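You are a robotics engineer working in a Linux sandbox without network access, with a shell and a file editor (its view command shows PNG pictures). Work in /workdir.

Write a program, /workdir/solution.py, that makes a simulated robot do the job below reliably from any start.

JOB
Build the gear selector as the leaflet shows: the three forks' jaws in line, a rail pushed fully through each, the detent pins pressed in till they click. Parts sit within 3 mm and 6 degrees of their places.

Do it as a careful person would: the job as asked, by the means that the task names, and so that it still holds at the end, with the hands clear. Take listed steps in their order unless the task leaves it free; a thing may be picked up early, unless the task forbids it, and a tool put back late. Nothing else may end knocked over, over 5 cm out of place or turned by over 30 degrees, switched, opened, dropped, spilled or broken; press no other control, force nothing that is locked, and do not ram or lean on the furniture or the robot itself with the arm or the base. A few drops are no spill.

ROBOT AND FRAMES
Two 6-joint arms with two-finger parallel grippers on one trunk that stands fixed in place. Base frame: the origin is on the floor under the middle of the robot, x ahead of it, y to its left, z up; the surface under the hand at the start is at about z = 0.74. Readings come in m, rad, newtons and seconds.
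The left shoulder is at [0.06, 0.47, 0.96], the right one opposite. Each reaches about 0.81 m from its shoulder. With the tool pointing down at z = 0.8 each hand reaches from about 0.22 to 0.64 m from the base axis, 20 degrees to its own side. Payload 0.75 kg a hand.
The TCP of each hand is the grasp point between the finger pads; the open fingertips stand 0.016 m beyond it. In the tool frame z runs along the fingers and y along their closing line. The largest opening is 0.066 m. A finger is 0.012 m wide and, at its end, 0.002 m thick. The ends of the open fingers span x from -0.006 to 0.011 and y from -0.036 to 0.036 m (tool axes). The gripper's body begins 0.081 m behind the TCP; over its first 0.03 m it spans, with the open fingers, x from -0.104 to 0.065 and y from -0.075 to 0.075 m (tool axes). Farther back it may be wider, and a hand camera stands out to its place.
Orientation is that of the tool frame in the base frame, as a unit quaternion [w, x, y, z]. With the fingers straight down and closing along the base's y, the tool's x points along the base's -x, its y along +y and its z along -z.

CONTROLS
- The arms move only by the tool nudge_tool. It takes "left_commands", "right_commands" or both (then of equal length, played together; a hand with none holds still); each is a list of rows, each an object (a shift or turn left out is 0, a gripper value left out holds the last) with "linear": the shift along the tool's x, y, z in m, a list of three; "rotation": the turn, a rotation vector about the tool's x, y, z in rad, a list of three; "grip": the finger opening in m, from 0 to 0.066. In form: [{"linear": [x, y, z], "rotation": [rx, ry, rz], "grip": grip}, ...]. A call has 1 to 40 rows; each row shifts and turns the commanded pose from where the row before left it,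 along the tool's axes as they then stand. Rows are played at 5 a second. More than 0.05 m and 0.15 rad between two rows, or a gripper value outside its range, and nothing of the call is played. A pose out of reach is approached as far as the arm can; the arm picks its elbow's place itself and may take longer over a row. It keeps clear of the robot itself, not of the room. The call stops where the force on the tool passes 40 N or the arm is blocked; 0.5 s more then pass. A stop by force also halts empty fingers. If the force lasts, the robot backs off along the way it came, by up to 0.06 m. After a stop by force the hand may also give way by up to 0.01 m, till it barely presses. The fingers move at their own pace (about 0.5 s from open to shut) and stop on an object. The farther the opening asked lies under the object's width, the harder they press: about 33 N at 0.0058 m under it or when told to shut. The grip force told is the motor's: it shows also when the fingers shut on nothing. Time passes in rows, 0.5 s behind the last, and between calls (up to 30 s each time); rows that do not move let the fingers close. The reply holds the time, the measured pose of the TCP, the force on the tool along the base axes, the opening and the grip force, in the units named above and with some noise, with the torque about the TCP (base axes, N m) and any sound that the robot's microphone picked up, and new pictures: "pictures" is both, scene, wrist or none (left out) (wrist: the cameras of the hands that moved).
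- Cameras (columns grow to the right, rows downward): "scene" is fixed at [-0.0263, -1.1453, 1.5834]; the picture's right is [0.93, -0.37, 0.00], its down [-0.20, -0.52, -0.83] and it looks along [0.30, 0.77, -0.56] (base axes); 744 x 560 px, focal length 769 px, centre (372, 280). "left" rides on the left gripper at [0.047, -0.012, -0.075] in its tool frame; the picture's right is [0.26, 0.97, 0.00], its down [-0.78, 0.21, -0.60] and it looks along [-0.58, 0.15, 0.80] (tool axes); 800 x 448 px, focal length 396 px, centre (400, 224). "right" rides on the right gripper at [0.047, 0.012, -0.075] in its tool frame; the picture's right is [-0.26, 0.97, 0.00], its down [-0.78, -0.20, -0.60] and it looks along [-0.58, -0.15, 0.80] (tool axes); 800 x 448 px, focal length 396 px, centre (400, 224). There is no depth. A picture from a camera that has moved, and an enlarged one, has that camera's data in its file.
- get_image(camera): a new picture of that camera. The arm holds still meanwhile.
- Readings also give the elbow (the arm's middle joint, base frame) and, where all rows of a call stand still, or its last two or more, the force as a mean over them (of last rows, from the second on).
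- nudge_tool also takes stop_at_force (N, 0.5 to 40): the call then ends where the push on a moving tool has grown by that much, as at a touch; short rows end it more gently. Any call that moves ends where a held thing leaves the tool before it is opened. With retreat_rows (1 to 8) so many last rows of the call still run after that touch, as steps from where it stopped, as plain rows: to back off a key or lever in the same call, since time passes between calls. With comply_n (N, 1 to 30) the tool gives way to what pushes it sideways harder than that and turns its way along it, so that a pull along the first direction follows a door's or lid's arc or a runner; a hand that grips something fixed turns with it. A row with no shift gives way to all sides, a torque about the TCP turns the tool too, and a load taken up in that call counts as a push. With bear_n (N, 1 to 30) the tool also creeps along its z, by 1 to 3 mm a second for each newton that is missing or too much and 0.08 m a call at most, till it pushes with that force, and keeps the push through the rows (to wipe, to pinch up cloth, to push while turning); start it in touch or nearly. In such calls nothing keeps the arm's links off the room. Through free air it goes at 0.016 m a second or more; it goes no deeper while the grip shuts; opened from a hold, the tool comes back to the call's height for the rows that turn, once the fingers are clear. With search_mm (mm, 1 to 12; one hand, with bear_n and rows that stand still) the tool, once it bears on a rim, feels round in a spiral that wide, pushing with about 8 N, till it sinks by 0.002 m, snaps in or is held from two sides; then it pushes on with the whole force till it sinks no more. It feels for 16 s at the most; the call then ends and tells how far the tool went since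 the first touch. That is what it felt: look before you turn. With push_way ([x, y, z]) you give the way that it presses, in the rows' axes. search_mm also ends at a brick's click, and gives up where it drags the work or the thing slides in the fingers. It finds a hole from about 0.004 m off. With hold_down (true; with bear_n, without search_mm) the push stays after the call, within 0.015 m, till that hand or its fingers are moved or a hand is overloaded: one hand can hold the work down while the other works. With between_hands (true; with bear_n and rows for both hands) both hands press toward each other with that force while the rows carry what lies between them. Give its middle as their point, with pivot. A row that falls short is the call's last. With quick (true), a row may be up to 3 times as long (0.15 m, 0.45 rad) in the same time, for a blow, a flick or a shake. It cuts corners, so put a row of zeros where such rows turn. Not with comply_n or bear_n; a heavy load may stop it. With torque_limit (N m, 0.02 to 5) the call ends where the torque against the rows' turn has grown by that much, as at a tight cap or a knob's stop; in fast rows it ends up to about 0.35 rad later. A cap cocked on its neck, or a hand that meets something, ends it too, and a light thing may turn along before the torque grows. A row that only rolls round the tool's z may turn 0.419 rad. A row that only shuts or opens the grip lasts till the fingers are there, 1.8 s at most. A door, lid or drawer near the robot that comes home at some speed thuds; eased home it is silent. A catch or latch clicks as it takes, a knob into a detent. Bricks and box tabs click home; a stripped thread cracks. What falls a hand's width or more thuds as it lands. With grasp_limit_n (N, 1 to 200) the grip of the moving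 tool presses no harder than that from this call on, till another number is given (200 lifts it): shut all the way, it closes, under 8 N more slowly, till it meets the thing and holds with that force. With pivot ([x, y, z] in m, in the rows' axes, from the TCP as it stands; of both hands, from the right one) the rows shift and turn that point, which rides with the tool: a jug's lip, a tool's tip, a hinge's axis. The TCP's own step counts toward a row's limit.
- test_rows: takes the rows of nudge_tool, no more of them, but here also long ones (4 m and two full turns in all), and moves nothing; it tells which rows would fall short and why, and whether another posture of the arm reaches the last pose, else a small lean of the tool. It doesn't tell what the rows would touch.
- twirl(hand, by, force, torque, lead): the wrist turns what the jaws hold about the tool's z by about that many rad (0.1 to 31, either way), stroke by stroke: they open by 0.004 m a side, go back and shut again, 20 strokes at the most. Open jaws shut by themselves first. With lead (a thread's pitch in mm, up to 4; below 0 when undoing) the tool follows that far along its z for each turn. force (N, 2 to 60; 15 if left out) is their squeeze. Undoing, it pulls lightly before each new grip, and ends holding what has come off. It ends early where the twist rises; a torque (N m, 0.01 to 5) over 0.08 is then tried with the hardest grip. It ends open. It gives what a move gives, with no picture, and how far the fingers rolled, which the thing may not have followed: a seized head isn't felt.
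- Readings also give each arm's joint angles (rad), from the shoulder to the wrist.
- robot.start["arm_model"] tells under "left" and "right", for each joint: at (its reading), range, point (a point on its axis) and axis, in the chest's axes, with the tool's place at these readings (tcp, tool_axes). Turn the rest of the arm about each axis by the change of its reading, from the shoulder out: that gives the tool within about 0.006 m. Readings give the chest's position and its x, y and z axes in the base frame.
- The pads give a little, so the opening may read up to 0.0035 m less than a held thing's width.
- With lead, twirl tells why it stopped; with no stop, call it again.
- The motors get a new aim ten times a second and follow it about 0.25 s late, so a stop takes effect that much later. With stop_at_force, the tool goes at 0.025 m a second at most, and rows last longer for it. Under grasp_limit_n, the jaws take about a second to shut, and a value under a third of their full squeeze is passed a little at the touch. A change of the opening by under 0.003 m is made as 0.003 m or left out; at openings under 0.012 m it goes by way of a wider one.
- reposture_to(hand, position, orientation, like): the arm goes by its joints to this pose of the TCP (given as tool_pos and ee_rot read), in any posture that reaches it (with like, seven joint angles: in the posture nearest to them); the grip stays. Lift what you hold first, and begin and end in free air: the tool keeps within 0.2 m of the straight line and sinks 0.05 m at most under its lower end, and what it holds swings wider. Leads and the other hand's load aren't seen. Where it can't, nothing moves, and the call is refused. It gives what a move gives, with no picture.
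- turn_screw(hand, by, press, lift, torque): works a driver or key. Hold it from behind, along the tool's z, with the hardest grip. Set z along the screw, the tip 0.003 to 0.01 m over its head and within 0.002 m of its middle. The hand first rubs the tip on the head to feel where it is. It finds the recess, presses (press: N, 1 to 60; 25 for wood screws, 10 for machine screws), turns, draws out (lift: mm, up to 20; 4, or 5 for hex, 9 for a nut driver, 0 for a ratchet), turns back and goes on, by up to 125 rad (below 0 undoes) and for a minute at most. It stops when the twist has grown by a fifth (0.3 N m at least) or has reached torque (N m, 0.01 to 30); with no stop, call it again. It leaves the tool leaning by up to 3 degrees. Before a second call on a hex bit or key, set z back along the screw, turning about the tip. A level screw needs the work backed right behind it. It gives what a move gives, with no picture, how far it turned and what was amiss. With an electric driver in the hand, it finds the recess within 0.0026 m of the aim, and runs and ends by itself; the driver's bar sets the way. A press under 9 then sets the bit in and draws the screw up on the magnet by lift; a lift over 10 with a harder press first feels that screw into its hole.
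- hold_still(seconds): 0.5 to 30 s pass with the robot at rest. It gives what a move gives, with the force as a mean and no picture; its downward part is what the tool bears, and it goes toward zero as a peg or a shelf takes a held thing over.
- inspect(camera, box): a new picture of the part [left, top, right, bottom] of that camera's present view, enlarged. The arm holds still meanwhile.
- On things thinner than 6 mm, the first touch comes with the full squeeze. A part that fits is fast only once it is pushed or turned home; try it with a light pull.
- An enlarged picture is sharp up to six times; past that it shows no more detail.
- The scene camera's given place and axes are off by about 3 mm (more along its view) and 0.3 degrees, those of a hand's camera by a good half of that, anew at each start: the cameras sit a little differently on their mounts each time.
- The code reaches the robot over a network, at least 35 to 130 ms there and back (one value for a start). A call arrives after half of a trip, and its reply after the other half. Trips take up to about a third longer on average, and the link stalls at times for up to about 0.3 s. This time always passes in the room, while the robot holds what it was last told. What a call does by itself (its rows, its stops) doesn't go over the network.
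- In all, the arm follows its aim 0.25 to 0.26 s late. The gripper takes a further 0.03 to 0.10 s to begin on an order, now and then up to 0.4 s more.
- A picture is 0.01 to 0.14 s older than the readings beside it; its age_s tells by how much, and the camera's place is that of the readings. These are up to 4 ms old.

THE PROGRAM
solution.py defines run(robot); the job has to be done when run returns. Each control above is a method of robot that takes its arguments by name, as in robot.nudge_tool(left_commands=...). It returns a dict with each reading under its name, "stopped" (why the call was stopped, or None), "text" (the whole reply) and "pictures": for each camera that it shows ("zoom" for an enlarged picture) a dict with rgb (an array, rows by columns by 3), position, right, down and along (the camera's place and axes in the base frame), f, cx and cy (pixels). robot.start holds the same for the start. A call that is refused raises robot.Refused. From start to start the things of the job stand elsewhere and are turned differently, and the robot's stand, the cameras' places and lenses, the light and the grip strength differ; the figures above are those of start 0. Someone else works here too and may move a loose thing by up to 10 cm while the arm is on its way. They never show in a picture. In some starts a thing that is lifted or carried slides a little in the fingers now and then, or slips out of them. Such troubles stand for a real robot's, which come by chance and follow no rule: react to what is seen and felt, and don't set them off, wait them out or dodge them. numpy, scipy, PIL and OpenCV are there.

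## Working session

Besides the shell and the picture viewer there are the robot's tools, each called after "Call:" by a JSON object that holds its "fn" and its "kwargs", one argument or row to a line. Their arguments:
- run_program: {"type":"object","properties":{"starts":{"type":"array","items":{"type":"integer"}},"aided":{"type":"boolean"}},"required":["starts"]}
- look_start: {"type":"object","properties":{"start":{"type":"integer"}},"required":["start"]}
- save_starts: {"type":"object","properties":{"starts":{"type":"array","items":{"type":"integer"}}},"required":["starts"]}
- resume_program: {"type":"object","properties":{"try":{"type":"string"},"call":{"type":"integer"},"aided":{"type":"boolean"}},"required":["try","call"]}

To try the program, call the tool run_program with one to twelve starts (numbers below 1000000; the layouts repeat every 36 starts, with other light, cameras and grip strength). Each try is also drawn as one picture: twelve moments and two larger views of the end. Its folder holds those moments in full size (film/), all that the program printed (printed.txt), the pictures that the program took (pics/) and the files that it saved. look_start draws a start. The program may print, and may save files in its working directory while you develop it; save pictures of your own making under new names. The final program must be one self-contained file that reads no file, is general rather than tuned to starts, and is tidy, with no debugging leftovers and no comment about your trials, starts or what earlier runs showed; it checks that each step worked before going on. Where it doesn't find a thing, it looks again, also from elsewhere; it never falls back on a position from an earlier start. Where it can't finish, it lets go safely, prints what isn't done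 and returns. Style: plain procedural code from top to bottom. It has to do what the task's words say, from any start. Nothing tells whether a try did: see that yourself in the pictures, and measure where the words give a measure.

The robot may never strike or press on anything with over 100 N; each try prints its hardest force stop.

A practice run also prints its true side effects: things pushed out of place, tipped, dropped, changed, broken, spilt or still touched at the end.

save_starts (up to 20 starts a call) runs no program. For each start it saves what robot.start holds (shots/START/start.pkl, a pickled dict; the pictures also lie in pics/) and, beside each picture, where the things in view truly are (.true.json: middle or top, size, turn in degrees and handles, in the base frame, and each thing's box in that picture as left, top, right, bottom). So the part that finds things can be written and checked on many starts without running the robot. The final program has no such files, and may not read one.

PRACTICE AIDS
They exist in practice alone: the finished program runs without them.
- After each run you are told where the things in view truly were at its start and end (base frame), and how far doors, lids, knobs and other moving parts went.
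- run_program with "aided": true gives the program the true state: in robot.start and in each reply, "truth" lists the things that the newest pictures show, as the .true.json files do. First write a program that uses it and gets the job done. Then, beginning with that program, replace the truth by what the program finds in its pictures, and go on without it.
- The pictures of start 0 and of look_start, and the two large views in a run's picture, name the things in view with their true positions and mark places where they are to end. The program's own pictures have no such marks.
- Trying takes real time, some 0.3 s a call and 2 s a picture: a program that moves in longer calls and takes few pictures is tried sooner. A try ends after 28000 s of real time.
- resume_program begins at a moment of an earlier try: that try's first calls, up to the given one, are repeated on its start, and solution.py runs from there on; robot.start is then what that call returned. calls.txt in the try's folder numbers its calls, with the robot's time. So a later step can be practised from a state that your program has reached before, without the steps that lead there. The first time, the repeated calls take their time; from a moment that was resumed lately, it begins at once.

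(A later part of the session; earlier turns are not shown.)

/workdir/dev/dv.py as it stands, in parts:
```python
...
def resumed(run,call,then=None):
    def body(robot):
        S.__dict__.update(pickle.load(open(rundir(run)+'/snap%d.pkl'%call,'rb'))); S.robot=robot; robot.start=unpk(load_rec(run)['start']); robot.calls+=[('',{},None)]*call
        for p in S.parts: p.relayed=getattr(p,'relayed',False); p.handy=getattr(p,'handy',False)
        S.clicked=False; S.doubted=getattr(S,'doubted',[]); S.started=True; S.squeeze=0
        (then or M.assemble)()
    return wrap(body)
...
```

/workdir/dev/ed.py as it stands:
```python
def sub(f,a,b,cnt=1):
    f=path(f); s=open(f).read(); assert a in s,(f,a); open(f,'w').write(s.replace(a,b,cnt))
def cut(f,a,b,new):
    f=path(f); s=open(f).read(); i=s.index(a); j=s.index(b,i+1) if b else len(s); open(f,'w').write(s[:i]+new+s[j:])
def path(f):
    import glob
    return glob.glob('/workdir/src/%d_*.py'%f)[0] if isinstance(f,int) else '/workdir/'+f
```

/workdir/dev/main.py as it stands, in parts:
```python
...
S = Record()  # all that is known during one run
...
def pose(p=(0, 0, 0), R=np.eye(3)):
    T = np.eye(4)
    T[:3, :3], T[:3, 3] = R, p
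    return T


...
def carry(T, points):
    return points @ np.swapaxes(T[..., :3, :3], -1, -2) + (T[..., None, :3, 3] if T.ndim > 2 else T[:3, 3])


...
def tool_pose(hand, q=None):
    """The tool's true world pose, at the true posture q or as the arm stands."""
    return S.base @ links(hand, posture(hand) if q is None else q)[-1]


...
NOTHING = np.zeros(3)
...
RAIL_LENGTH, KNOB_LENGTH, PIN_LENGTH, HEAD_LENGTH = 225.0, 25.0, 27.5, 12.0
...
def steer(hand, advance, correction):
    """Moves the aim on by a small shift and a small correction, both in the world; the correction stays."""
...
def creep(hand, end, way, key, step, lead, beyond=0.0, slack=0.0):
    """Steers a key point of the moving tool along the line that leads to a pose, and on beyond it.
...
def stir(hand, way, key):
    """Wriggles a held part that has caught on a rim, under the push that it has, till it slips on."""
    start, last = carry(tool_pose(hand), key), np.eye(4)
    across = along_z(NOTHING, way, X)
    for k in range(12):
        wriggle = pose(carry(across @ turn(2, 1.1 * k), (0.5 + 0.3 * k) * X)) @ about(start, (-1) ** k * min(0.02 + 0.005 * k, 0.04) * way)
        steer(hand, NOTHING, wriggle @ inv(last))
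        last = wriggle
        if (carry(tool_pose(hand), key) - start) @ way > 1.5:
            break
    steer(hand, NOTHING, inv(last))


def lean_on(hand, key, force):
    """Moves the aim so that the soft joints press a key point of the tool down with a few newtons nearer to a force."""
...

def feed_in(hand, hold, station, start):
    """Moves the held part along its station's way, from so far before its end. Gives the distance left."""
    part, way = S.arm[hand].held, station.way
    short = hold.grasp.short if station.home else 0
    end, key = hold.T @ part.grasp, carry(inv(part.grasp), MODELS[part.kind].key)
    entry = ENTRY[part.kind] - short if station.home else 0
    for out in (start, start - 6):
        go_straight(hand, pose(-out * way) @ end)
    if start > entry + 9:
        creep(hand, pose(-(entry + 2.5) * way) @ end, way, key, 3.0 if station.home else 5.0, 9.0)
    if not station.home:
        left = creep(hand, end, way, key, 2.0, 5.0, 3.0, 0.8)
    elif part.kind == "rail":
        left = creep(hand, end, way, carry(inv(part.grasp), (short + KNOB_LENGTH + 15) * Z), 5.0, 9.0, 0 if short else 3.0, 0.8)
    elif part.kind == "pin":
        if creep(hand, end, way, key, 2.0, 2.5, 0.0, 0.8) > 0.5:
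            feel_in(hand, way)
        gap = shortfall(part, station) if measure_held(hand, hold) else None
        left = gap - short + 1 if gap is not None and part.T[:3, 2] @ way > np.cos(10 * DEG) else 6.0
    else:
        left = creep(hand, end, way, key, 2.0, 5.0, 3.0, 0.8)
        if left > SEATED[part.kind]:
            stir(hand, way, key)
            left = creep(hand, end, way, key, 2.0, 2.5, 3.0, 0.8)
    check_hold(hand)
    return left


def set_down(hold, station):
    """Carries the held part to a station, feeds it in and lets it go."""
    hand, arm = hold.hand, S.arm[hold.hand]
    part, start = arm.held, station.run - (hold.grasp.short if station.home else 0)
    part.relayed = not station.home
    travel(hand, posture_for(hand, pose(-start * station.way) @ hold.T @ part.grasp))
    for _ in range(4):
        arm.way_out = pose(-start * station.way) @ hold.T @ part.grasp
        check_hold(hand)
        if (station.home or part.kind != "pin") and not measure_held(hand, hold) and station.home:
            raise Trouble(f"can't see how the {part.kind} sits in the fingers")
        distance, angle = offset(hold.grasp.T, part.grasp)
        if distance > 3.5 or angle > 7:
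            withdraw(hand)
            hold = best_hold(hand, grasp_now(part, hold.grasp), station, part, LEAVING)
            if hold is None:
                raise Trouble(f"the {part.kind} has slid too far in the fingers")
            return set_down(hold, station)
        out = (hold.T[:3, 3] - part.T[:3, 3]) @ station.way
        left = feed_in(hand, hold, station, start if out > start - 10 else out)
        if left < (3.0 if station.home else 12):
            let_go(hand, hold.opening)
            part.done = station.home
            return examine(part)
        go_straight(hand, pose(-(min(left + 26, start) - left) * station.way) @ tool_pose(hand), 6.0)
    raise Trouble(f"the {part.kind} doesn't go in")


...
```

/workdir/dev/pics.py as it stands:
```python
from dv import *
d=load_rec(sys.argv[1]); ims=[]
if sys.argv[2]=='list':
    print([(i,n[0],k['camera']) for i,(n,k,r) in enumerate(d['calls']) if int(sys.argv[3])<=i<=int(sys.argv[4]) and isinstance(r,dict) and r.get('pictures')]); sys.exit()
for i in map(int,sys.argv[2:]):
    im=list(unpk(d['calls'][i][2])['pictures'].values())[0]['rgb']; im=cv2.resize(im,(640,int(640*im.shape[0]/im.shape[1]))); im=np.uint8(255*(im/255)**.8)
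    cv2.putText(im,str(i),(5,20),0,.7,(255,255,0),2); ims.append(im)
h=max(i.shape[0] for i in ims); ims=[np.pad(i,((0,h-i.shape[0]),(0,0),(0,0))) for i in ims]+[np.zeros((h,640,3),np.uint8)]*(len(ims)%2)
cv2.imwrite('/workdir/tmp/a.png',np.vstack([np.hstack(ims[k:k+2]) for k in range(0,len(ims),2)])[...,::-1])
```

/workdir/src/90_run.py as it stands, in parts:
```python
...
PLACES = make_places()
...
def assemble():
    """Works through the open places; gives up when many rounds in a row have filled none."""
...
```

```bash
cd /workdir; grep "examined" runs/034_start179/log.txt | cut -c1-150; python3 dev/pics.py 034_start179 list 1676 1722; cat src/70_plan.py
```

```text
 examined 66 cranked fork [ 85.  231.9  62.3] [ 0.01 -0.    1.  ] short None 
 examined 74 straight fork [-100.9  212.    58.6] [-0.   -0.01  1.  ] short None 
 examined 82 pin [ 18.7 324.9   9.5] [-0.84 -0.55 -0.  ] short None 
 examined 98 pin [196.3 151.    9.2] [ 0.93  0.36 -0.01] short None 
 examined 106 pin [-145.    92.2    9.3] [ 0.99  0.11 -0.  ] short None 
 examined 116 rail [ -21.9 -147.4    7.6] [-0.96  0.29 -0.01] short None 
 examined 126 rail [   5.6 -259.7    9.9] [ 0.98 -0.18  0.01] short None 
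 examined 142 rail [158.7 -30.5   7.9] [ 0.08 -1.   -0.02] short None 
 examined 150 cranked fork [145.5 231.9  62.3] [-0. -0.  1.] short None 
 examined 236 cranked fork [-11.4  22.4  78.5] [-0. -0.  1.] short 0.5368720996932232 [-0.   0.4  0.5]
 examined 328 straight fork [  0.4 -20.4  78.5] [-0.  0.  1.] short 0.4986663872554722 [ 0.4 -0.4  0.5]
 examined 400 cranked fork [-139.6 -158.7   36.3] [ 0.25 -0.95 -0.16] short None 
 examined 465 cranked fork [ -17.7 -414.3   58.2] [ 0.01 -0.    1.  ] short None 
 examined 533 cranked fork [ 11.9 -61.8  78.3] [-0.  0.  1.] short 0.2963149457608445 [0.5 0.2 0.3]
 examined 734 rail [ 38.1 -81.   40. ] [0.01 1.   0.  ] short 66.67087989427237 [ -0.4 -66.7  -0.1]
 examined 808 rail [ 38.  -13.7  40.1] [0. 1. 0.] short -0.5848329143512245 [-0.   0.6 -0.2]
 examined 914 rail [  0.2 -81.5  40. ] [-0.  1.  0.] short 67.22646138345799 [  0.2 -67.2  -0.1]
 examined 992 rail [  0.1 -13.6  40. ] [-0.  1.  0.] short -0.6520765568028111 [ 0.3  0.7 -0.2]
 examined 1068 rail [-113.3 -225.2    8.6] [-0.49  0.87 -0.01] short None 
 examined 1300 rail [-151.2 -102.     8.7] [ 0.02  1.   -0.01] short None 
 examined 1359 rail [ -38.  -238.4    8.5] [-0.    1.   -0.02] short None 
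 examined 1596 rail [-150.3 -152.7    8.2] [-0.05 -1.   -0.01] short None 
 examined 1722 rail [-38.1 -81.   40.4] [-0.  1. -0.] short 66.66253004805351 [  0.1 -66.7   0.4]
 examined 1802 rail [-38.1 -13.5  40.2] [-0.  1.  0.] short -0.8377684450859277 [ 0.   0.8 -0.1]
 examined 1889 pin [38.  69.6 67.8] [ 0.    0.02 -1.  ] short 5.834590337227894 [ 0.  -0.7  5.8]
 examined 1942 pin [37.9 70.1 62.8] [ 0.01 -0.01 -1.  ] short 0.8232728057859475 [-0.2  0.2  0.8]
 examined 2027 pin [ 0.3 69.8 67.9] [-0.01  0.01 -1.  ] short 5.863047901727029 [ 0.5 -0.3  5.9]
 examined 2070 pin [-0.  70.  62.8] [ 0.  0. -1.] short 0.7821271020873724 [-0.  -0.   0.8]
 examined 2132 pin [-99.9 151.3   9.5] [ 0.79  0.61 -0.  ] short None 
 examined 2213 pin [-37.9  69.8  68.4] [-0.    0.01 -1.  ] short 6.386877753934584 [ 0.1 -0.3  6.4]
 examined 2257 pin [-38.   69.9  62.8] [ 0.01 -0.   -1.  ] short 0.8174785348291067 [-0.1 -0.   0.8]
[(1679, 'g', 'right'), (1680, 'i', 'right'), (1682, 'g', 'scene'), (1685, 'g', 'left'), (1686, 'i', 'left'), (1687, 'i', 'left'), (1690, 'g', 'left'), (1691, 'i', 'left'), (1692, 'i', 'left'), (1695, 'g', 'left'), (1696, 'i', 'left'), (1697, 'i', 'left'), (1714, 'g', 'scene'), (1715, 'i', 'scene'), (1716, 'i', 'scene'), (1719, 'g', 'right'), (1720, 'i', 'right'), (1721, 'i', 'right')]
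# ---------------------------------------------------------------------------------------------- planning
# A grasp is the tool's pose in a part's frame. A station is a pose at which a part is taken or let go,
# with the way along which it arrives there and the length of that straight run.

HOVER, LIFT = 60.0, 40.0


def make_grasps(kind):
    """The ways to hold a part. Short is how far before its home a part so held has to be let go; with more
    than 100 mm a grasp serves only to shift the part on the bench. With an infinite cost it isn't fit for lifting.
    """
    grasps = []

    def add(contact, approach, closing, pad, width, cost, short=0.0):
        for side in (1, -1):
            T = along_z(contact, approach, side * closing) @ shift(-3, 0, -pad)
            hand = np.concatenate([HAND_BOXES, finger_boxes(width + 3.5)])
            if box_distance(carry(inv(T), MODELS[kind].edges[:, 0]), hand).min() > 0:
                grasps.append(Record(T=T, width=width, cost=cost, short=short))

    def add_round(z, tilt, depth, width, cost, short, skew=0, aside=0):
        across, along = np.cos(tilt * DEG), np.sin(tilt * DEG)
        pad = 16 - (4 if abs(tilt) > 50 else max(3.0, (depth - 6.5 * abs(along)) / across))
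        askew = turn(0, skew * DEG)[:3, :3]
        add(z * Z + aside * Y, askew @ (across, 0, along), askew @ Y, pad, width, cost, short)

    if kind == "pin":
        for tilt in (-45, -30, -15, 0, 15, 25, 35, 45, 60, 75, 90):
            add_round(HEAD_LENGTH / 2, tilt, 7.2, 18, 0, 7.5)
        for tilt in range(-45, 46, 15):
            add_round(HEAD_LENGTH / 2, tilt, 4.5, 18, 2.0, np.inf)
            for z, (depth, cost) in product((0, 3, 9, 12), ((7.2, 1.5), (3.5, 3.5))):
                add_round(z, tilt, depth, 18, cost + abs(z - 6) / 6, np.inf)
            add_round(HEAD_LENGTH + 8, tilt, 4.5, 12, 3.5, np.inf)
            add_round(PIN_LENGTH / 2, tilt, 7.2, PIN_LENGTH, 2.5, np.inf, 90)
            for aside in (-3, 3) if abs(tilt) <= 15 else ():
                add_round(PIN_LENGTH / 2, tilt, 5.5, PIN_LENGTH, 3.5, np.inf, 90, aside)
            for skew in (-25, 25):
                add_round(HEAD_LENGTH / 2 - 1, tilt, 7.2, 21, 2.5, np.inf, skew)
    elif kind == "rail":
        for tilt in range(-45, 46, 15):
            add_round(10, tilt, 7.0, 18, np.inf, 0.0)
            for z, depth in product((34, 50, 155, 178, 211), (5.5, 3.0)):
                add_round(z, tilt, depth, 12, np.inf, np.inf)
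            for z, cost in ((70, 0), (82, 0.5), (95, 0.8), (110, 1.4), (125, 2.0)):
                add_round(z, tilt, 5.5, 12, cost + 2 * (abs(tilt) > 30), z - 3.0)
            for z in range(64, 140, 12) if abs(tilt) <= 15 else ():
                add_round(z, tilt, 3.0, 12, 3 + abs(z - 100) / 20, np.inf)
    else:
        crank = 38 * (kind == "cranked fork")
        stem = shift(0.5, 0, 32) @ turn(1, 30 * DEG) if crank else shift(z=32)
        for tilt in np.arange(-120, 121, 15) * DEG:
            add(carry(stem, 19 * Z), (-np.sin(tilt), 0, -np.cos(tilt)), Y, 7, 10, 0)
        for tilt, x in product(np.arange(-75, 76, 15) * DEG, (abs(crank - 33.5),)):
            add((x, 0, 102), (0, np.sin(tilt), -np.cos(tilt)), X, 7, 10.6, 0.5)
            add((x, 0, 102), (np.sin(tilt), 0, -np.cos(tilt)), Y, 7, 12, 0.5 + x / 15)
        for tilt, side in product(np.arange(45, 136, 15) * DEG, (1, -1)):
            approach = np.array([0, side * np.sin(tilt), -np.cos(tilt)])
            add(carry(stem, 13 * Z), stem[:3, :3] @ approach, stem[:3, 0], 10, 22, 1.5)
            add(19 * Z, approach, X, 10, 32, 1.5)
        webs = [(carry(stem, 13 * Z), stem[:3, 0], 22), (19 * Z + 5 * Y, X, 32)]
        webs += [(np.array([crank + x, 0, 102]), X, 10.6) for x in (-33.5, 33.5)]
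        webs += [((crank, 0, 96.1) + 34 * ray, ray, 8) for ray in turn(1, np.array([-65, -40, -15, 15, 40, 65]) * DEG)[:, :3, :3] @ -Z]
        for (contact, closing, width), side, tilt in product(webs, (1, -1), np.arange(-45, 46, 15) * DEG):
            approach = np.sin(tilt) * np.cross(closing, Y) - side * np.cos(tilt) * Y
            add(contact * (1, side, 1), approach, closing, 16 - (4.5 - 6.5 * abs(np.sin(tilt))) / np.cos(tilt), width, 3.0, np.inf)
    return grasps


GRASPS = {kind: make_grasps(kind) for kind in MODELS}


def like_poses(kind, T):
    """The poses in which a part looks the same as at T."""
    if MODELS[kind].round:
        return along_z(T[:3, 3], T[:3, 2], np.cross(Z, T[:3, 2]) + 1e-6 * Y) @ turn(2, np.arange(48) * 7.5 * DEG)
    return T @ turn(2, np.array([0, np.pi] if kind == "straight fork" else [0]))


def resting(kind, T, way=-Z):
    return Record(kind=kind, T=T, way=way, run=LIFT, home=False)


HAND_CORNERS = np.array([b[3] + (b[4] + 5) * signs for b in HAND_BOXES[:3] for signs in product((-1, 1), repeat=3)])


def strain(hand, paths, opening):
    """A cost for each path of tool poses; it grows near the joints' limits and is infinite beyond them."""
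    tips = [(x, side * (opening / 2 + 3), 16) for x in (-3, 9.5) for side in (-1, 1)]
    heights = paths[..., 0, 2, :3] @ np.r_[HAND_CORNERS, tips].T + paths[..., 0, 2, 3:]
    upright = (heights.min(-1) > 0.3) & (paths[..., 0, 2, 2] < -0.12)
    readings = posture_for(hand, paths[upright]) - S.errors[JOINT_ERRORS[hand]]
    spare = np.minimum(readings - JOINT_LOW, JOINT_HIGH - readings).min(1)
    possible = (spare.min(1) > 0.04) & (abs(np.diff(readings, axis=1)) < 0.6).all((1, 2))
    costs = np.full(upright.shape, np.inf)
    costs[upright] = np.where(possible, 8 * (np.maximum(0.45 - spare, 0) ** 2).sum(1) + 1 + paths[upright][:, 0, 2, 2], np.inf)
    return costs


def crowding(hand, path, opening, boxes):
    """A cost for the tightness of a path of tool poses; infinite if it would touch something."""
    Q = posture_for(hand, path)
    room = -1 if clearance(hand, Q[:1], opening, boxes) < -S.squeeze else clearance(hand, Q, opening, boxes) + S.squeeze
    return np.inf if room < 0 else 6 * np.exp(-room / 2.5)


def backing(tools, distance=HOVER):
    """For each tool pose, the path straight back from it."""
    return tools[..., None, :, :] @ np.array([shift(z=-d) for d in distance * np.array([0, 0.15, 0.35, 0.65, 1])])


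def best_hold(hand, grasp, station, part, spares):
    """The best way for a hand with this grasp to serve a station, or None. Spares are openings beyond the width."""
    short = grasp.short if station.home else 0
    if short > 100:
        return None
    poses = pose(-short * station.way) @ like_poses(station.kind, station.T)
    tools = poses @ grasp.T
    steps = np.linspace(0, station.run - short, 4 + int(station.run / 40))
    loaded, empty = np.array([pose(-s * station.way) for s in steps]) @ tools[:, None], backing(tools)
    costs = (strain(hand, loaded, grasp.width) + strain(hand, empty, grasp.width + min(spares))) / 2
    best, boxes = None, obstacles(hand, part) if costs.min() < np.inf else None
    for k in np.argsort(costs):
        if costs[k] >= (np.inf if best is None else best.cost - 0.5):
            break
        cost = costs[k] + crowding(hand, loaded[k], grasp.width, boxes)
        if cost < np.inf:
            around = np.concatenate([boxes, carry_boxes(poses[k], MODELS[station.kind].boxes)] if not MODELS[station.kind].round else [boxes])
            tightness, spare = min((crowding(hand, empty[k], grasp.width + spare, around) + 6 / spare, spare) for spare in spares
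                                   if strain(hand, empty[k:k + 1], grasp.width + spare)[0] < np.inf)
            if cost + tightness < (np.inf if best is None else best.cost):
                best = Record(hand=hand, grasp=grasp, T=poses[k], way=station.way, opening=grasp.width + spare, cost=cost + tightness)
    return best


def run_is_free(station, part):
    """Whether a part meets nothing on its run to a station, other than what guides it there."""
    boxes = [leaflet_boxes()] + [FIXTURES.boxes] * (not station.home)
    boxes += [carry_boxes(p.T, MODELS[p.kind].boxes) for p in S.parts if p is not part and not (station.home and p.done)]
    points = carry(station.T, MODELS[station.kind].edges[::2, 0])
    rooms = [box_distance(points - s * station.way, np.concatenate(boxes)).min() for s in np.linspace(0, station.run, 11)]
    return min(rooms[1:]) > min(rooms[0], 0) - 1.5 and rooms[-1] > 3


TAKING, LEAVING = (18, 9, 5), (10, 6)


def holds_at(station, part, spares, only=None):
    """For each hand and grasp that can serve a station, its best hold."""
    keys = only if only is not None else [(hand, k) for hand in HANDS for k, grasp in enumerate(GRASPS[station.kind]) if grasp.cost < np.inf]
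    found = {(hand, k): best_hold(hand, GRASPS[station.kind][k], station, part, spares) for hand, k in keys}
    return {key: hold for key, hold in found.items() if hold is not None}


def takes_of(part):
    """The holds with which a part can be lifted: straight up, or aslant from under something."""
    for slant, bearing in [(0, 0)] + list(product((35, 65), range(0, 360, 45))):
        station = resting(part.kind, part.T, (turn(2, bearing * DEG) @ turn(1, slant * DEG))[:3, :3] @ -Z)
        if run_is_free(station, part):
            return holds_at(station, part, TAKING)
    return {}


def leaves_at(place, part):
    return holds_at(place, part, LEAVING) if run_is_free(place, part) else {}


def cheapest(choices):
    return min((choice for choice in choices if choice is not None), key=lambda choice: choice.cost, default=None)


def join(takes, leaves, station, part):
    """The cheapest move of a part to a station that uses one grasp from start to end, or None."""
    return cheapest(Record(part=part, take=takes[key], leave=leaves[key], station=station, dragged=False,
                           cost=takes[key].cost + leaves[key].cost + takes[key].grasp.cost) for key in takes if key in leaves)


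def bench_stations(part, lying=False):
    """Free places on the bench for a part, each with a cost for being tight or far from the housing."""
    kind, model = part.kind, MODELS[part.kind]
    if model.round:
        attitudes = [along_z(9 * Z, (1, 0, -0.0145 * (kind == "rail")), Y)]
    else:
        attitudes = [shift(z=13.9) @ turn(0, side * 94.1 * DEG) for side in (1, -1)] if lying else [np.eye(4)]
    boxes = np.concatenate([obstacles("left", part), obstacles("right", part)])
    stations, random = [], np.random.default_rng(len(S.fixes))
    outline = np.r_[model.boxes[:, 3], model.edges[::40, 0]]
    for _ in range(2000):
        T = attitudes[random.integers(len(attitudes))]
        spot = carry(S.base, np.array([random.uniform(270, 580), random.uniform(-430, 430), BENCH_HEIGHT])) * (1, 1, 0)
        T = pose(spot) @ turn(2, random.uniform(0, 2 * np.pi)) @ pose(-carry(T, model.middle) * (1, 1, 0)) @ T
        room = box_distance(carry(T, outline), boxes).min()
        if room > 22 and on_bench(carry(T, outline) - 35 * S.base[:3, 0]).all():
            stations.append(resting(kind, T))
            stations[-1].cost = norm(spot) / 250 + max(60 - room, 0) / 20
    return sorted(stations, key=lambda station: station.cost)


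@contextmanager
def imagining(parts):
    """Lets the planning work on another state of the bench for a while."""
    real, S.parts = S.parts, parts
    try:
        yield
    finally:
        S.parts = real


def plan_relay(part, takes, leaves, later, lying=False):
    """A move to a spot on the bench from which, with the parts as they stand later, one of the leaves can follow."""
    stations = bench_stations(part, lying) if takes and leaves else []
    if not stations:
        return None
    poses = np.array([like_poses(part.kind, station.T) for station in stations])[:, :, None]

    def estimates(holds):
        return np.array([strain(hold.hand, poses @ hold.grasp.T, hold.grasp.width + 10).min(1) + hold.cost + hold.grasp.cost
                         for hold in holds.values()]).T

    def handiest(holds, costs):
        return [list(holds)[k] for k in np.argsort(costs)[:5] if costs[k] < np.inf]

    there, onward, moves = estimates(takes), estimates(leaves), []
    for k in np.argsort(there.min(1) + onward.min(1) + [station.cost for station in stations])[:150]:
        first = join(takes, holds_at(stations[k], part, LEAVING[:1], handiest(takes, there[k])), stations[k], part)
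        with imagining(later):
            second = first and join(holds_at(stations[k], part, TAKING[:1], handiest(leaves, onward[k])), leaves, stations[k], part)
        if second:
            first.cost += second.cost
            moves.append(first)
        if len(moves) == 4:
            break
    return cheapest(moves)


def loose_parts(*kinds):
    return [part for part in S.parts if part.kind in (kinds or MODELS) and not part.done]


def plan_righting(part, takes):
    """A move that lays a fallen fork where it can be taken and stood up again, or None."""
    if MODELS[part.kind].round or not takes:
        return None
    lifting = [(hand, k) for hand in HANDS for k, grasp in enumerate(GRASPS[part.kind]) if abs(grasp.T[1, 2]) > 0.6 > abs(grasp.T[2, 1])]
    leaves = {key: hold for station in bench_stations(part)[:12] for key, hold in holds_at(station, part, LEAVING[:1], lifting).items()}
    return plan_relay(part, takes, leaves, S.parts, lying=True)


def plan_move(place):
    """The next move that brings a loose part towards a place, straight there or by way of the bench; or None."""
    options = [(part, takes_of(part), leaves_at(place, part)) for part in loose_parts(place.kind)]
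    move = cheapest(join(takes, leaves, place, part) for part, takes, leaves in options)
    if move is None or move.cost > min(hold.cost for _, _, leaves in options for hold in leaves.values()) + 4:
        move = cheapest([move] + [plan_relay(part, takes, leaves, S.parts) for part, takes, leaves in options if not part.relayed or move is None])
    return move or cheapest(plan_righting(part, takes) for part, takes, leaves in options if leaves)


def plan_drag(part):
    """A move that drags a part over the bench to where it can be lifted, or None."""
    kind, moves = part.kind, []
    holds = holds_at(Record(kind=kind, T=part.T, way=-Z, run=3.0, home=False), part, TAKING, product(HANDS, range(len(GRASPS[kind]))))
    heading = np.arctan2(part.T[1, 2], part.T[0, 2])
    for distance, bearing in product((60, 120), heading + np.arange(8) * 45 * DEG):
        way = turn(2, bearing)[:3, 0]
        start, end = Record(kind=kind, T=part.T, way=-way, run=distance, home=False), resting(kind, pose(distance * way) @ part.T, way)
        if not (holds and run_is_free(start, part) and on_bench(carry(end.T, MODELS[kind].edges[::40, 0])).all()
                and abs(gap_under(kind, end.T, part)) < 3.5):
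            continue
        takes = holds_at(start, part, TAKING, sorted(holds, key=lambda key: holds[key].cost)[:8])
        for take in sorted(takes.values(), key=lambda hold: hold.cost):
            leave = Record(T=pose(distance * way) @ take.T, way=way, grasp=take.grasp)
            back = backing(leave.T @ take.grasp.T)
            if strain(take.hand, back[None], take.opening)[0] + crowding(take.hand, back, take.opening, obstacles(take.hand, part)) < np.inf:
                moved = Record(kind=kind, T=end.T, done=False)
                with imagining([moved if other is part else other for other in S.parts]):
                    later = [hold.cost + hold.grasp.cost for hold in takes_of(moved).values()]
                if later:
                    moves.append(Record(part=part, take=take, leave=leave, station=end, dragged=True, cost=take.cost + min(later) + distance / 100))
                break
    return cheapest(moves)


def foreseen(part):
    """The last place of a part's kind, and the parts as they will stand by its turn."""
    last = max(k for k, place in enumerate(PLACES) if place.kind == part.kind)
    return PLACES[last], [Record(kind=place.kind, T=place.T, done=True) for place in PLACES[:last]] + [part]


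def plan_shift(part, takes):
    """A move that puts a part where it will be easy to take when its turn comes, or None."""
    place, later = foreseen(part)
    with imagining(later):
        leaves = leaves_at(place, part)
    return plan_relay(part, takes, leaves, later) or plan_righting(part, takes)


def next_move(place):
    """The move to make for a place, or None. A part that would be shut in later, or that is in the way, is moved first."""
    for part in loose_parts("rail", "pin"):
        if part.handy or part.relayed:
            continue
        with imagining(foreseen(part)[1]):
            later = min((hold.cost + hold.grasp.cost for hold in takes_of(part).values()), default=np.inf)
        part.handy = later < 8
        takes = {} if part.handy else {key: hold for key, hold in takes_of(part).items() if hold.cost + hold.grasp.cost < later - 3}
        if takes:
            direct = join(takes, leaves_at(place, part), place, part) if part.kind == place.kind else None
            move = direct or plan_shift(part, takes)
            if move is not None:
                return move
    move = plan_move(place) or cheapest(plan_drag(part) for part in loose_parts(place.kind))
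    for blocker in loose_parts():
        if move is None and any(part is not blocker and norm(middle_of(part) - middle_of(blocker)) < 300 for part in loose_parts(place.kind)):
            with imagining([part for part in S.parts if part is not blocker]):
                freed = plan_move(place)
            move = freed and plan_shift(blocker, takes_of(blocker))
    return move


def make_places():
    """The parts' homes in the leaflet's order."""
    forks = [Record(kind=kind, T=shift(lane, row, FLOOR) @ turn(2, yaw), way=-Z, run=32.0) for kind, lane, row, yaw
             in zip(("cranked fork", "straight fork", "cranked fork"), LANES, POCKET_ROWS, (0, 0, np.pi))]
    rails = [Record(kind="rail", T=along_z((lane, WALL_FACE - KNOB_LENGTH, BORE_HEIGHT), Y, -X), way=Y, run=225.0) for lane in LANES[::-1]]
    pins = [Record(kind="pin", T=along_z((lane, PIN_ROW, BRIDGE_TOP + HEAD_LENGTH), -Z, Y), way=-Z, run=38.0) for lane in LANES[::-1]]
    for place in forks + rails + pins:
        place.home, place.name = True, f"the {('near', 'middle', 'far')[LANES.index(place.T[0, 3])]} lane's {place.kind}"
    return forks + rails + pins
```

```bash
cd /workdir; python3 dev/pics.py 034_start179 1682 1685 1687 1690 1692 1714
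```

```text
(no output)
```

View /workdir/tmp/a.png

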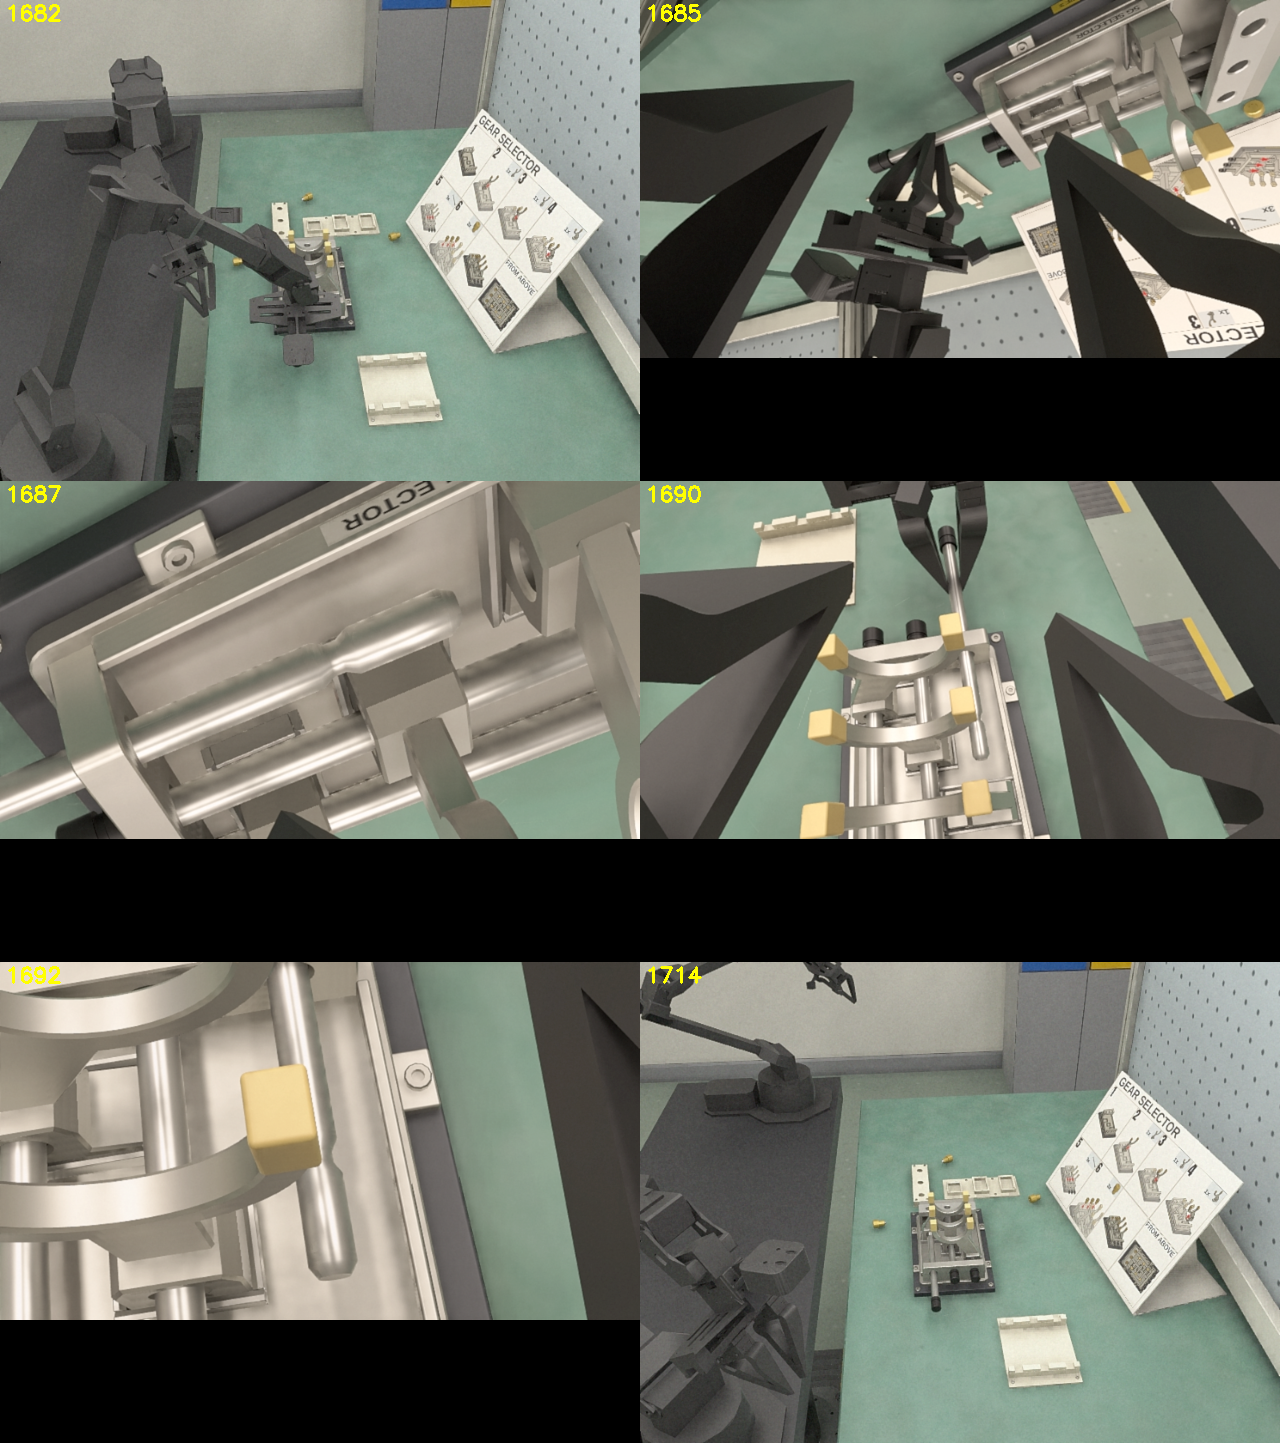

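```bash
cd /workdir; export OMP_NUM_THREADS=1 OPENBLAS_NUM_THREADS=1; cat > tmp/e1.py <<'EOF'
from ed import *
sub(40,'''    """Wriggles a held part that has caught on a rim, under the push that it has, till it slips on."""''','''    """Wriggles a held part that has caught on a rim, under the push that it has; tells whether it slipped on."""''')
sub(40,'''            break
    steer(hand, NOTHING, inv(last))
''','''            break
    steer(hand, NOTHING, inv(last))
    return (carry(tool_pose(hand), key) - start) @ way > 1.5
''')
sub(80,'''def feed_in(hand, hold, station, start):''','''def feed_rail(hand, end, key, step, lead, beyond):
    """Creeps on to a pose with the held rail, and wriggles it where it catches. Gives the distance left."""
    for _ in range(3):
        left = creep(hand, end, Y, key, step, lead, beyond, 0.8)
        if left < 3 or not stir(hand, Y, key):
            break
    return left


def feed_in(hand, hold, station, start):''')
sub(80,'''        left = creep(hand, end, way, carry(inv(part.grasp), (short + KNOB_LENGTH + 15) * Z), 5.0, 9.0, 0 if short else 3.0, 0.8)
''','''        inside = min(entry - 10, start)
        left = inside + feed_rail(hand, pose(-inside * way) @ end, key, 2.5, 5.0, 0)
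        if left < inside + 3:
            left = feed_rail(hand, end, carry(inv(part.grasp), (short + KNOB_LENGTH + 15) * Z), 5.0, 9.0, 0 if short else 3.0)
''')
sub(80,'''        if left < (3.0 if station.home else 12):''','''        if left < (3.0 if station.home and part.kind != "rail" else 12):''')
EOF
PYTHONPATH=dev python3 tmp/e1.py; bash dev/build.sh; cat dev/build.sh; ls runs/034_start179/snap*; cat > solution.py <<'EOF'
import os; os.environ['OMP_NUM_THREADS']=os.environ['OPENBLAS_NUM_THREADS']='1'
import sys; sys.path.insert(0,'/workdir/dev'); import dv
def then():
    M=dv.M
    for p in M.PLACES[:]:
        if p.kind=='pin': M.PLACES.remove(p)
    M.S.parts=[p for p in M.S.parts]
    for p in M.S.parts: p.handy=True
    M.assemble()
run=dv.resumed('034_start179',540,then)
EOF
cat src/90_run.py; head -3 runs/034_start179/calls.txt
```

```text
#!/bin/bash
cat /workdir/src/*.py > /workdir/dev/main.py
runs/034_start179/snap1075.pkl
runs/034_start179/snap1307.pkl
runs/034_start179/snap1366.pkl
runs/034_start179/snap157.pkl
runs/034_start179/snap1603.pkl
runs/034_start179/snap1729.pkl
runs/034_start179/snap1809.pkl
runs/034_start179/snap1896.pkl
runs/034_start179/snap1949.pkl
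runs/034_start179/snap2034.pkl
runs/034_start179/snap2077.pkl
runs/034_start179/snap2139.pkl
runs/034_start179/snap2220.pkl
runs/034_start179/snap243.pkl
runs/034_start179/snap335.pkl
runs/034_start179/snap407.pkl
runs/034_start179/snap472.pkl
runs/034_start179/snap540.pkl
runs/034_start179/snap741.pkl
runs/034_start179/snap815.pkl
runs/034_start179/snap921.pkl
runs/034_start179/snap999.pkl
# --------------------------------------------------------------------------------------------------- job

def begin(robot):
    S.__dict__.clear()
    S.robot, S.base, S.errors, S.parts, S.leaflet, S.mount, S.white = robot, None, np.zeros(36), [], None, {}, {}
    S.arm, S.doubted = {hand: Record(held=None, way_out=None) for hand in HANDS}, []
    S.clicked, S.started, S.squeeze = False, False, 0.0
    note(robot.start)
    for hand in HANDS:
        S.mount[hand] = inv(links(hand, S.arm[hand].reading)[-1]) @ told_pose(robot.start["pictures"][hand])


def choose_parking(hand):
    """The folded posture that hides least of the bench from the scene camera."""
    eye = 1000 * np.array(S.robot.start["pictures"]["scene"]["position"])
    spots = np.array([(x, y, BENCH_HEIGHT) for x in range(260, 700, 50) for y in range(-400, 401, 50)], float)
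    outward = np.sign(SHOULDER[hand][1])

    def hides(q):
        frames = links(hand, q)
        boxes = [carry_boxes(T, b) for T, b in zip(frames[1:3] + frames[4:], LINK_BOXES[1:] + (HAND_BOXES,))]
        return hidden(spots, eye, np.concatenate(boxes)).mean() + 0.02 * abs(q[0] - outward * 0.5)

    return min((np.array([outward * waist, -1.0, 2.35, 0, 1.2, 0]) for waist in (-1.2, -0.8, 0.1, 0.5, 0.9, 1.3)), key=hides)


def get_bearings():
    """Folds the arms away, finds the housing, and calibrates both arms on it."""
    for hand in HANDS:
        S.arm[hand].parked = choose_parking(hand)
        reposture(hand, S.arm[hand].parked)
    S.scene = find_housing(S.robot.get_image(camera="scene")["pictures"]["scene"])
    S.leaflet = find_leaflet([S.scene])
    views = [S.scene]
    for hand in HANDS:
        side = np.array([1, np.sign(SHOULDER[hand][1]), 1])
        for target, wish, distance in (((0, 30, 30), (-0.5, 0.5, 1), 400), ((0, 0, 30), (-0.9, 0.1, 1), 330), ((0, 40, 30), (0.1, 1, 1), 300),
                                       ((30, 200, 0), (-0.3, 0.1, 1), 330), ((0, 0, 30), (-0.1, 0, 1), 280), ((0, 0, 30), (-0.8, 0.9, 1), 280)):
            if look_at(hand, side * target, distance, 2 * unit(side * wish)):
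                views.append(picture_from(hand))
        park(hand)
    S.fixes = []
    for view in views:
        view.T = predict_camera(view)[0]
        localise(view, keep=True)
    calibrate()
    balance_white(views)
    return views


def look_around(spot):
    """A hand's views of the bench about a spot, from three sides."""
    hand, views = nearer_hand(spot), []
    points = spot * (1, 1, 0) + np.array([(x, y, 30) for x, y in product((-60, 0, 60), repeat=2)])
    park(OTHER[hand])
    for wish in (Z - 0.6 * X, Z + 0.7 * Y, Z - 0.7 * Y):
        if look_at(hand, points, 320, wish):
            views.append(picture_from(hand))
    return views


def look_further(views, spots, tried):
    """More views: of a patch that no part explains yet, and of the stretch of bench that has been seen least."""
    fresh = [spot for spot in spots[:3] if len(tried) < 8 and all(norm(spot - target) > 50 for target in tried)]
    tried += fresh[:1]
    return (look_around(fresh[0]) if fresh else look_where_unseen(views, tried)) + look_where_unseen(views, tried)


def survey(views):
    """Looks over the bench, more and more closely, till all the parts are known exactly."""
    views, tried = views + scene_tiles(), []
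    for _ in range(5):
        while S.doubted:
            views += look_around(S.doubted.pop())
        spots = detect_parts(views)
        while missing() and (more := look_further(views, spots, tried)):
            views += more
            spots = detect_parts(views)
        for part in [part for part in S.parts if not part.exact]:
            with suppress(Trouble):
                examine(part)
        if not S.doubted:
            break
    park_both()


def check_bench():
    """Examines anew any part that may have been stirred, or that the scene camera shows less plainly than before."""
    views = scene_tiles()
    for part in list(S.parts):
        result = fit_part(part.kind, part.T, views, believe(0.5, 0.5, 0.5, 0.5, 0.5, 0.5), part, (1.0, 0.8))
        was, part.plain = part.plain, result.quality
        if not part.exact or (result.count > 15 and result.quality < 0.6 * was):
            examine(part)


def shortfall(part, place):
    """How far a part still has to go along its way into a place, or None if it isn't on that way."""
    if part.kind != place.kind:
        return None
    model = MODELS[part.kind]
    gap = place.T[:3, 3] - part.T[:3, 3]
    if model.round:
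        mouth = carry(inv(part.T), carry(place.T, model.key) - ENTRY[part.kind] * place.way)
        entered = norm(mouth[:2]) < 4.5 and 0 < mouth[2] < model.key[2] - 2 and part.T[:3, 2] @ place.way > 0.93
    else:
        entered = norm(gap) < 2.5 and min(offset(T, place.T)[1] for T in like_poses(part.kind, part.T)) < 4
    return gap @ place.way if entered else None


def is_in_a_place(part):
    return any(shortfall(part, place) is not None for place in PLACES)


def open_places():
    """The places that aren't filled yet, in the leaflet's order, each with the part that is on its way in."""
    found = []
    for part in S.parts:
        part.done = is_in_a_place(part)
    for place in PLACES:
        part = next((part for part in S.parts if shortfall(part, place) is not None), None)
        if part is None or shortfall(part, place) > SEATED[place.kind]:
            found.append((place, part))
    return found


PLACES = make_places()


def work_on(place, part):
    """Does the next thing that a place needs."""
    if part is not None:
        (push_rail if place.kind == "rail" else press_pin)(part, place)
        return
    for S.squeeze in (0.0, 0.8, 1.6):  # how much of the fingers' safety margin is given up
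        move = next_move(place)
        if move is not None:
            return make_move(move)
    for part in loose_parts(place.kind):
        forget(part)
    survey([])
    raise Trouble(f"no way to bring a {place.kind} to its place")


def tidy_up():
    """Gets both hands into the open, empty and parked. A held part is laid on the bench, unless it sticks in its place."""
    for hand, arm in S.arm.items():
        check_hold(hand)
        part = arm.held
        if part is not None and not arm.synced and is_in_a_place(part):
            let_go(hand, arm.planned_grasp.width + min(LEAVING))
            examine(part)
        withdraw(hand)
    for hand, arm in S.arm.items():
        if arm.held is not None:
            lay_down(hand)
    park_both()


def assemble():
    """Works through the open places; gives up when many rounds in a row have filled none."""
    fewest, rounds, S.started = len(PLACES), 0, True
    while rounds < 16:
        rounds += 1
        try:
            tidy_up()
            if S.doubted:
                survey([])
            check_bench()
            to_do = open_places()
            if not to_do:
                return
            if len(to_do) < fewest:
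                fewest, rounds = len(to_do), 0
            work_on(*to_do[0])
        except (Trouble, S.robot.Refused) as trouble:
            print("Trouble:", trouble)


def finish():
    """Leaves the hands empty and clear, and says what isn't done."""
    for _ in range(3):
        with suppress(Trouble, S.robot.Refused):
            tidy_up()
            break
    left = [place.name for place, _ in open_places()]
    print("Not done: " + ", ".join(left) if left else "The gear selector is built.")


def run(robot):
    begin(robot)
    survey(get_bearings())
    assemble()
    finish()
1 2.1 s reposture_to
2 4.5 s reposture_to
3 4.6 s get_image
```

Call:
{"fn": "resume_program", "kwargs": {
  "try": "034_start179",
  "call": 540
}}

```text
start 179: the program ran to its end; ended at 2195 s after 824 calls; force stops 1, the hardest at 40 N; side effects: sl fork0 is still touched; picture: runs/035_start179/film.png
truly, at the start (base frame, m): cranked fork middle [0.505, 0.225, 0.799], turned 0.0 degrees; straight fork middle [0.319, 0.202, 0.795], turned 127.0 degrees; cranked fork middle [0.565, 0.225, 0.799], turned 0.0 degrees; shift rail middle [0.398, -0.158, 0.747], turned -17.0 degrees; shift rail middle [0.426, -0.27, 0.749], turned 170.0 degrees; shift rail middle [0.579, -0.041, 0.747], turned 95.0 degrees; detent pin middle [0.435, 0.312, 0.749], turned -147.0 degrees; detent pin middle [0.279, 0.083, 0.749], turned 6.0 degrees; detent pin middle [0.62, 0.142, 0.749], turned 21.0 degrees
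truly, at the end (base frame, m): cranked fork middle [0.414, 0.019, 0.819], turned -91.0 degrees; straight fork middle [0.42, -0.03, 0.815], turned -90.0 degrees; cranked fork middle [0.427, -0.072, 0.815], turned 90.0 degrees; shift rail middle [0.458, -0.023, 0.78], turned -90.0 degrees; shift rail middle [0.42, -0.023, 0.78], turned -90.0 degrees; shift rail middle [0.382, -0.101, 0.78], turned -90.0 degrees; detent pin middle [0.435, 0.312, 0.749], turned -147.0 degrees; detent pin middle [0.279, 0.083, 0.749], turned 6.0 degrees; detent pin middle [0.62, 0.142, 0.749], turned 21.0 degrees; leaflet middle [0.788, 0.012, 0.873], turned -79.0 degrees
Trouble: the right arm was stopped: stopped in row 6 (right hand): the force on the tool passed its limit at 40 N (the readings are from after the stop); the commanded pose is now the measured one
Trouble: the cranked fork isn't where it was
Trouble: no way to bring a cranked fork to its place
Trouble: no way to bring a cranked fork to its place
Trouble: no way to bring a cranked fork to its place
Trouble: no way to bring a cranked fork to its place
Trouble: no way to bring a cranked fork to its place
Trouble: no free way for the left arm
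Trouble: no free way for the left arm
Trouble: no free way for the left arm
Trouble: no free way for the left arm
Trouble: no free way for the left arm
Trouble: no free way for the left arm
Trouble: no free way for the left arm
Trouble: no free way for the left arm
Trouble: no free way for the left arm
```

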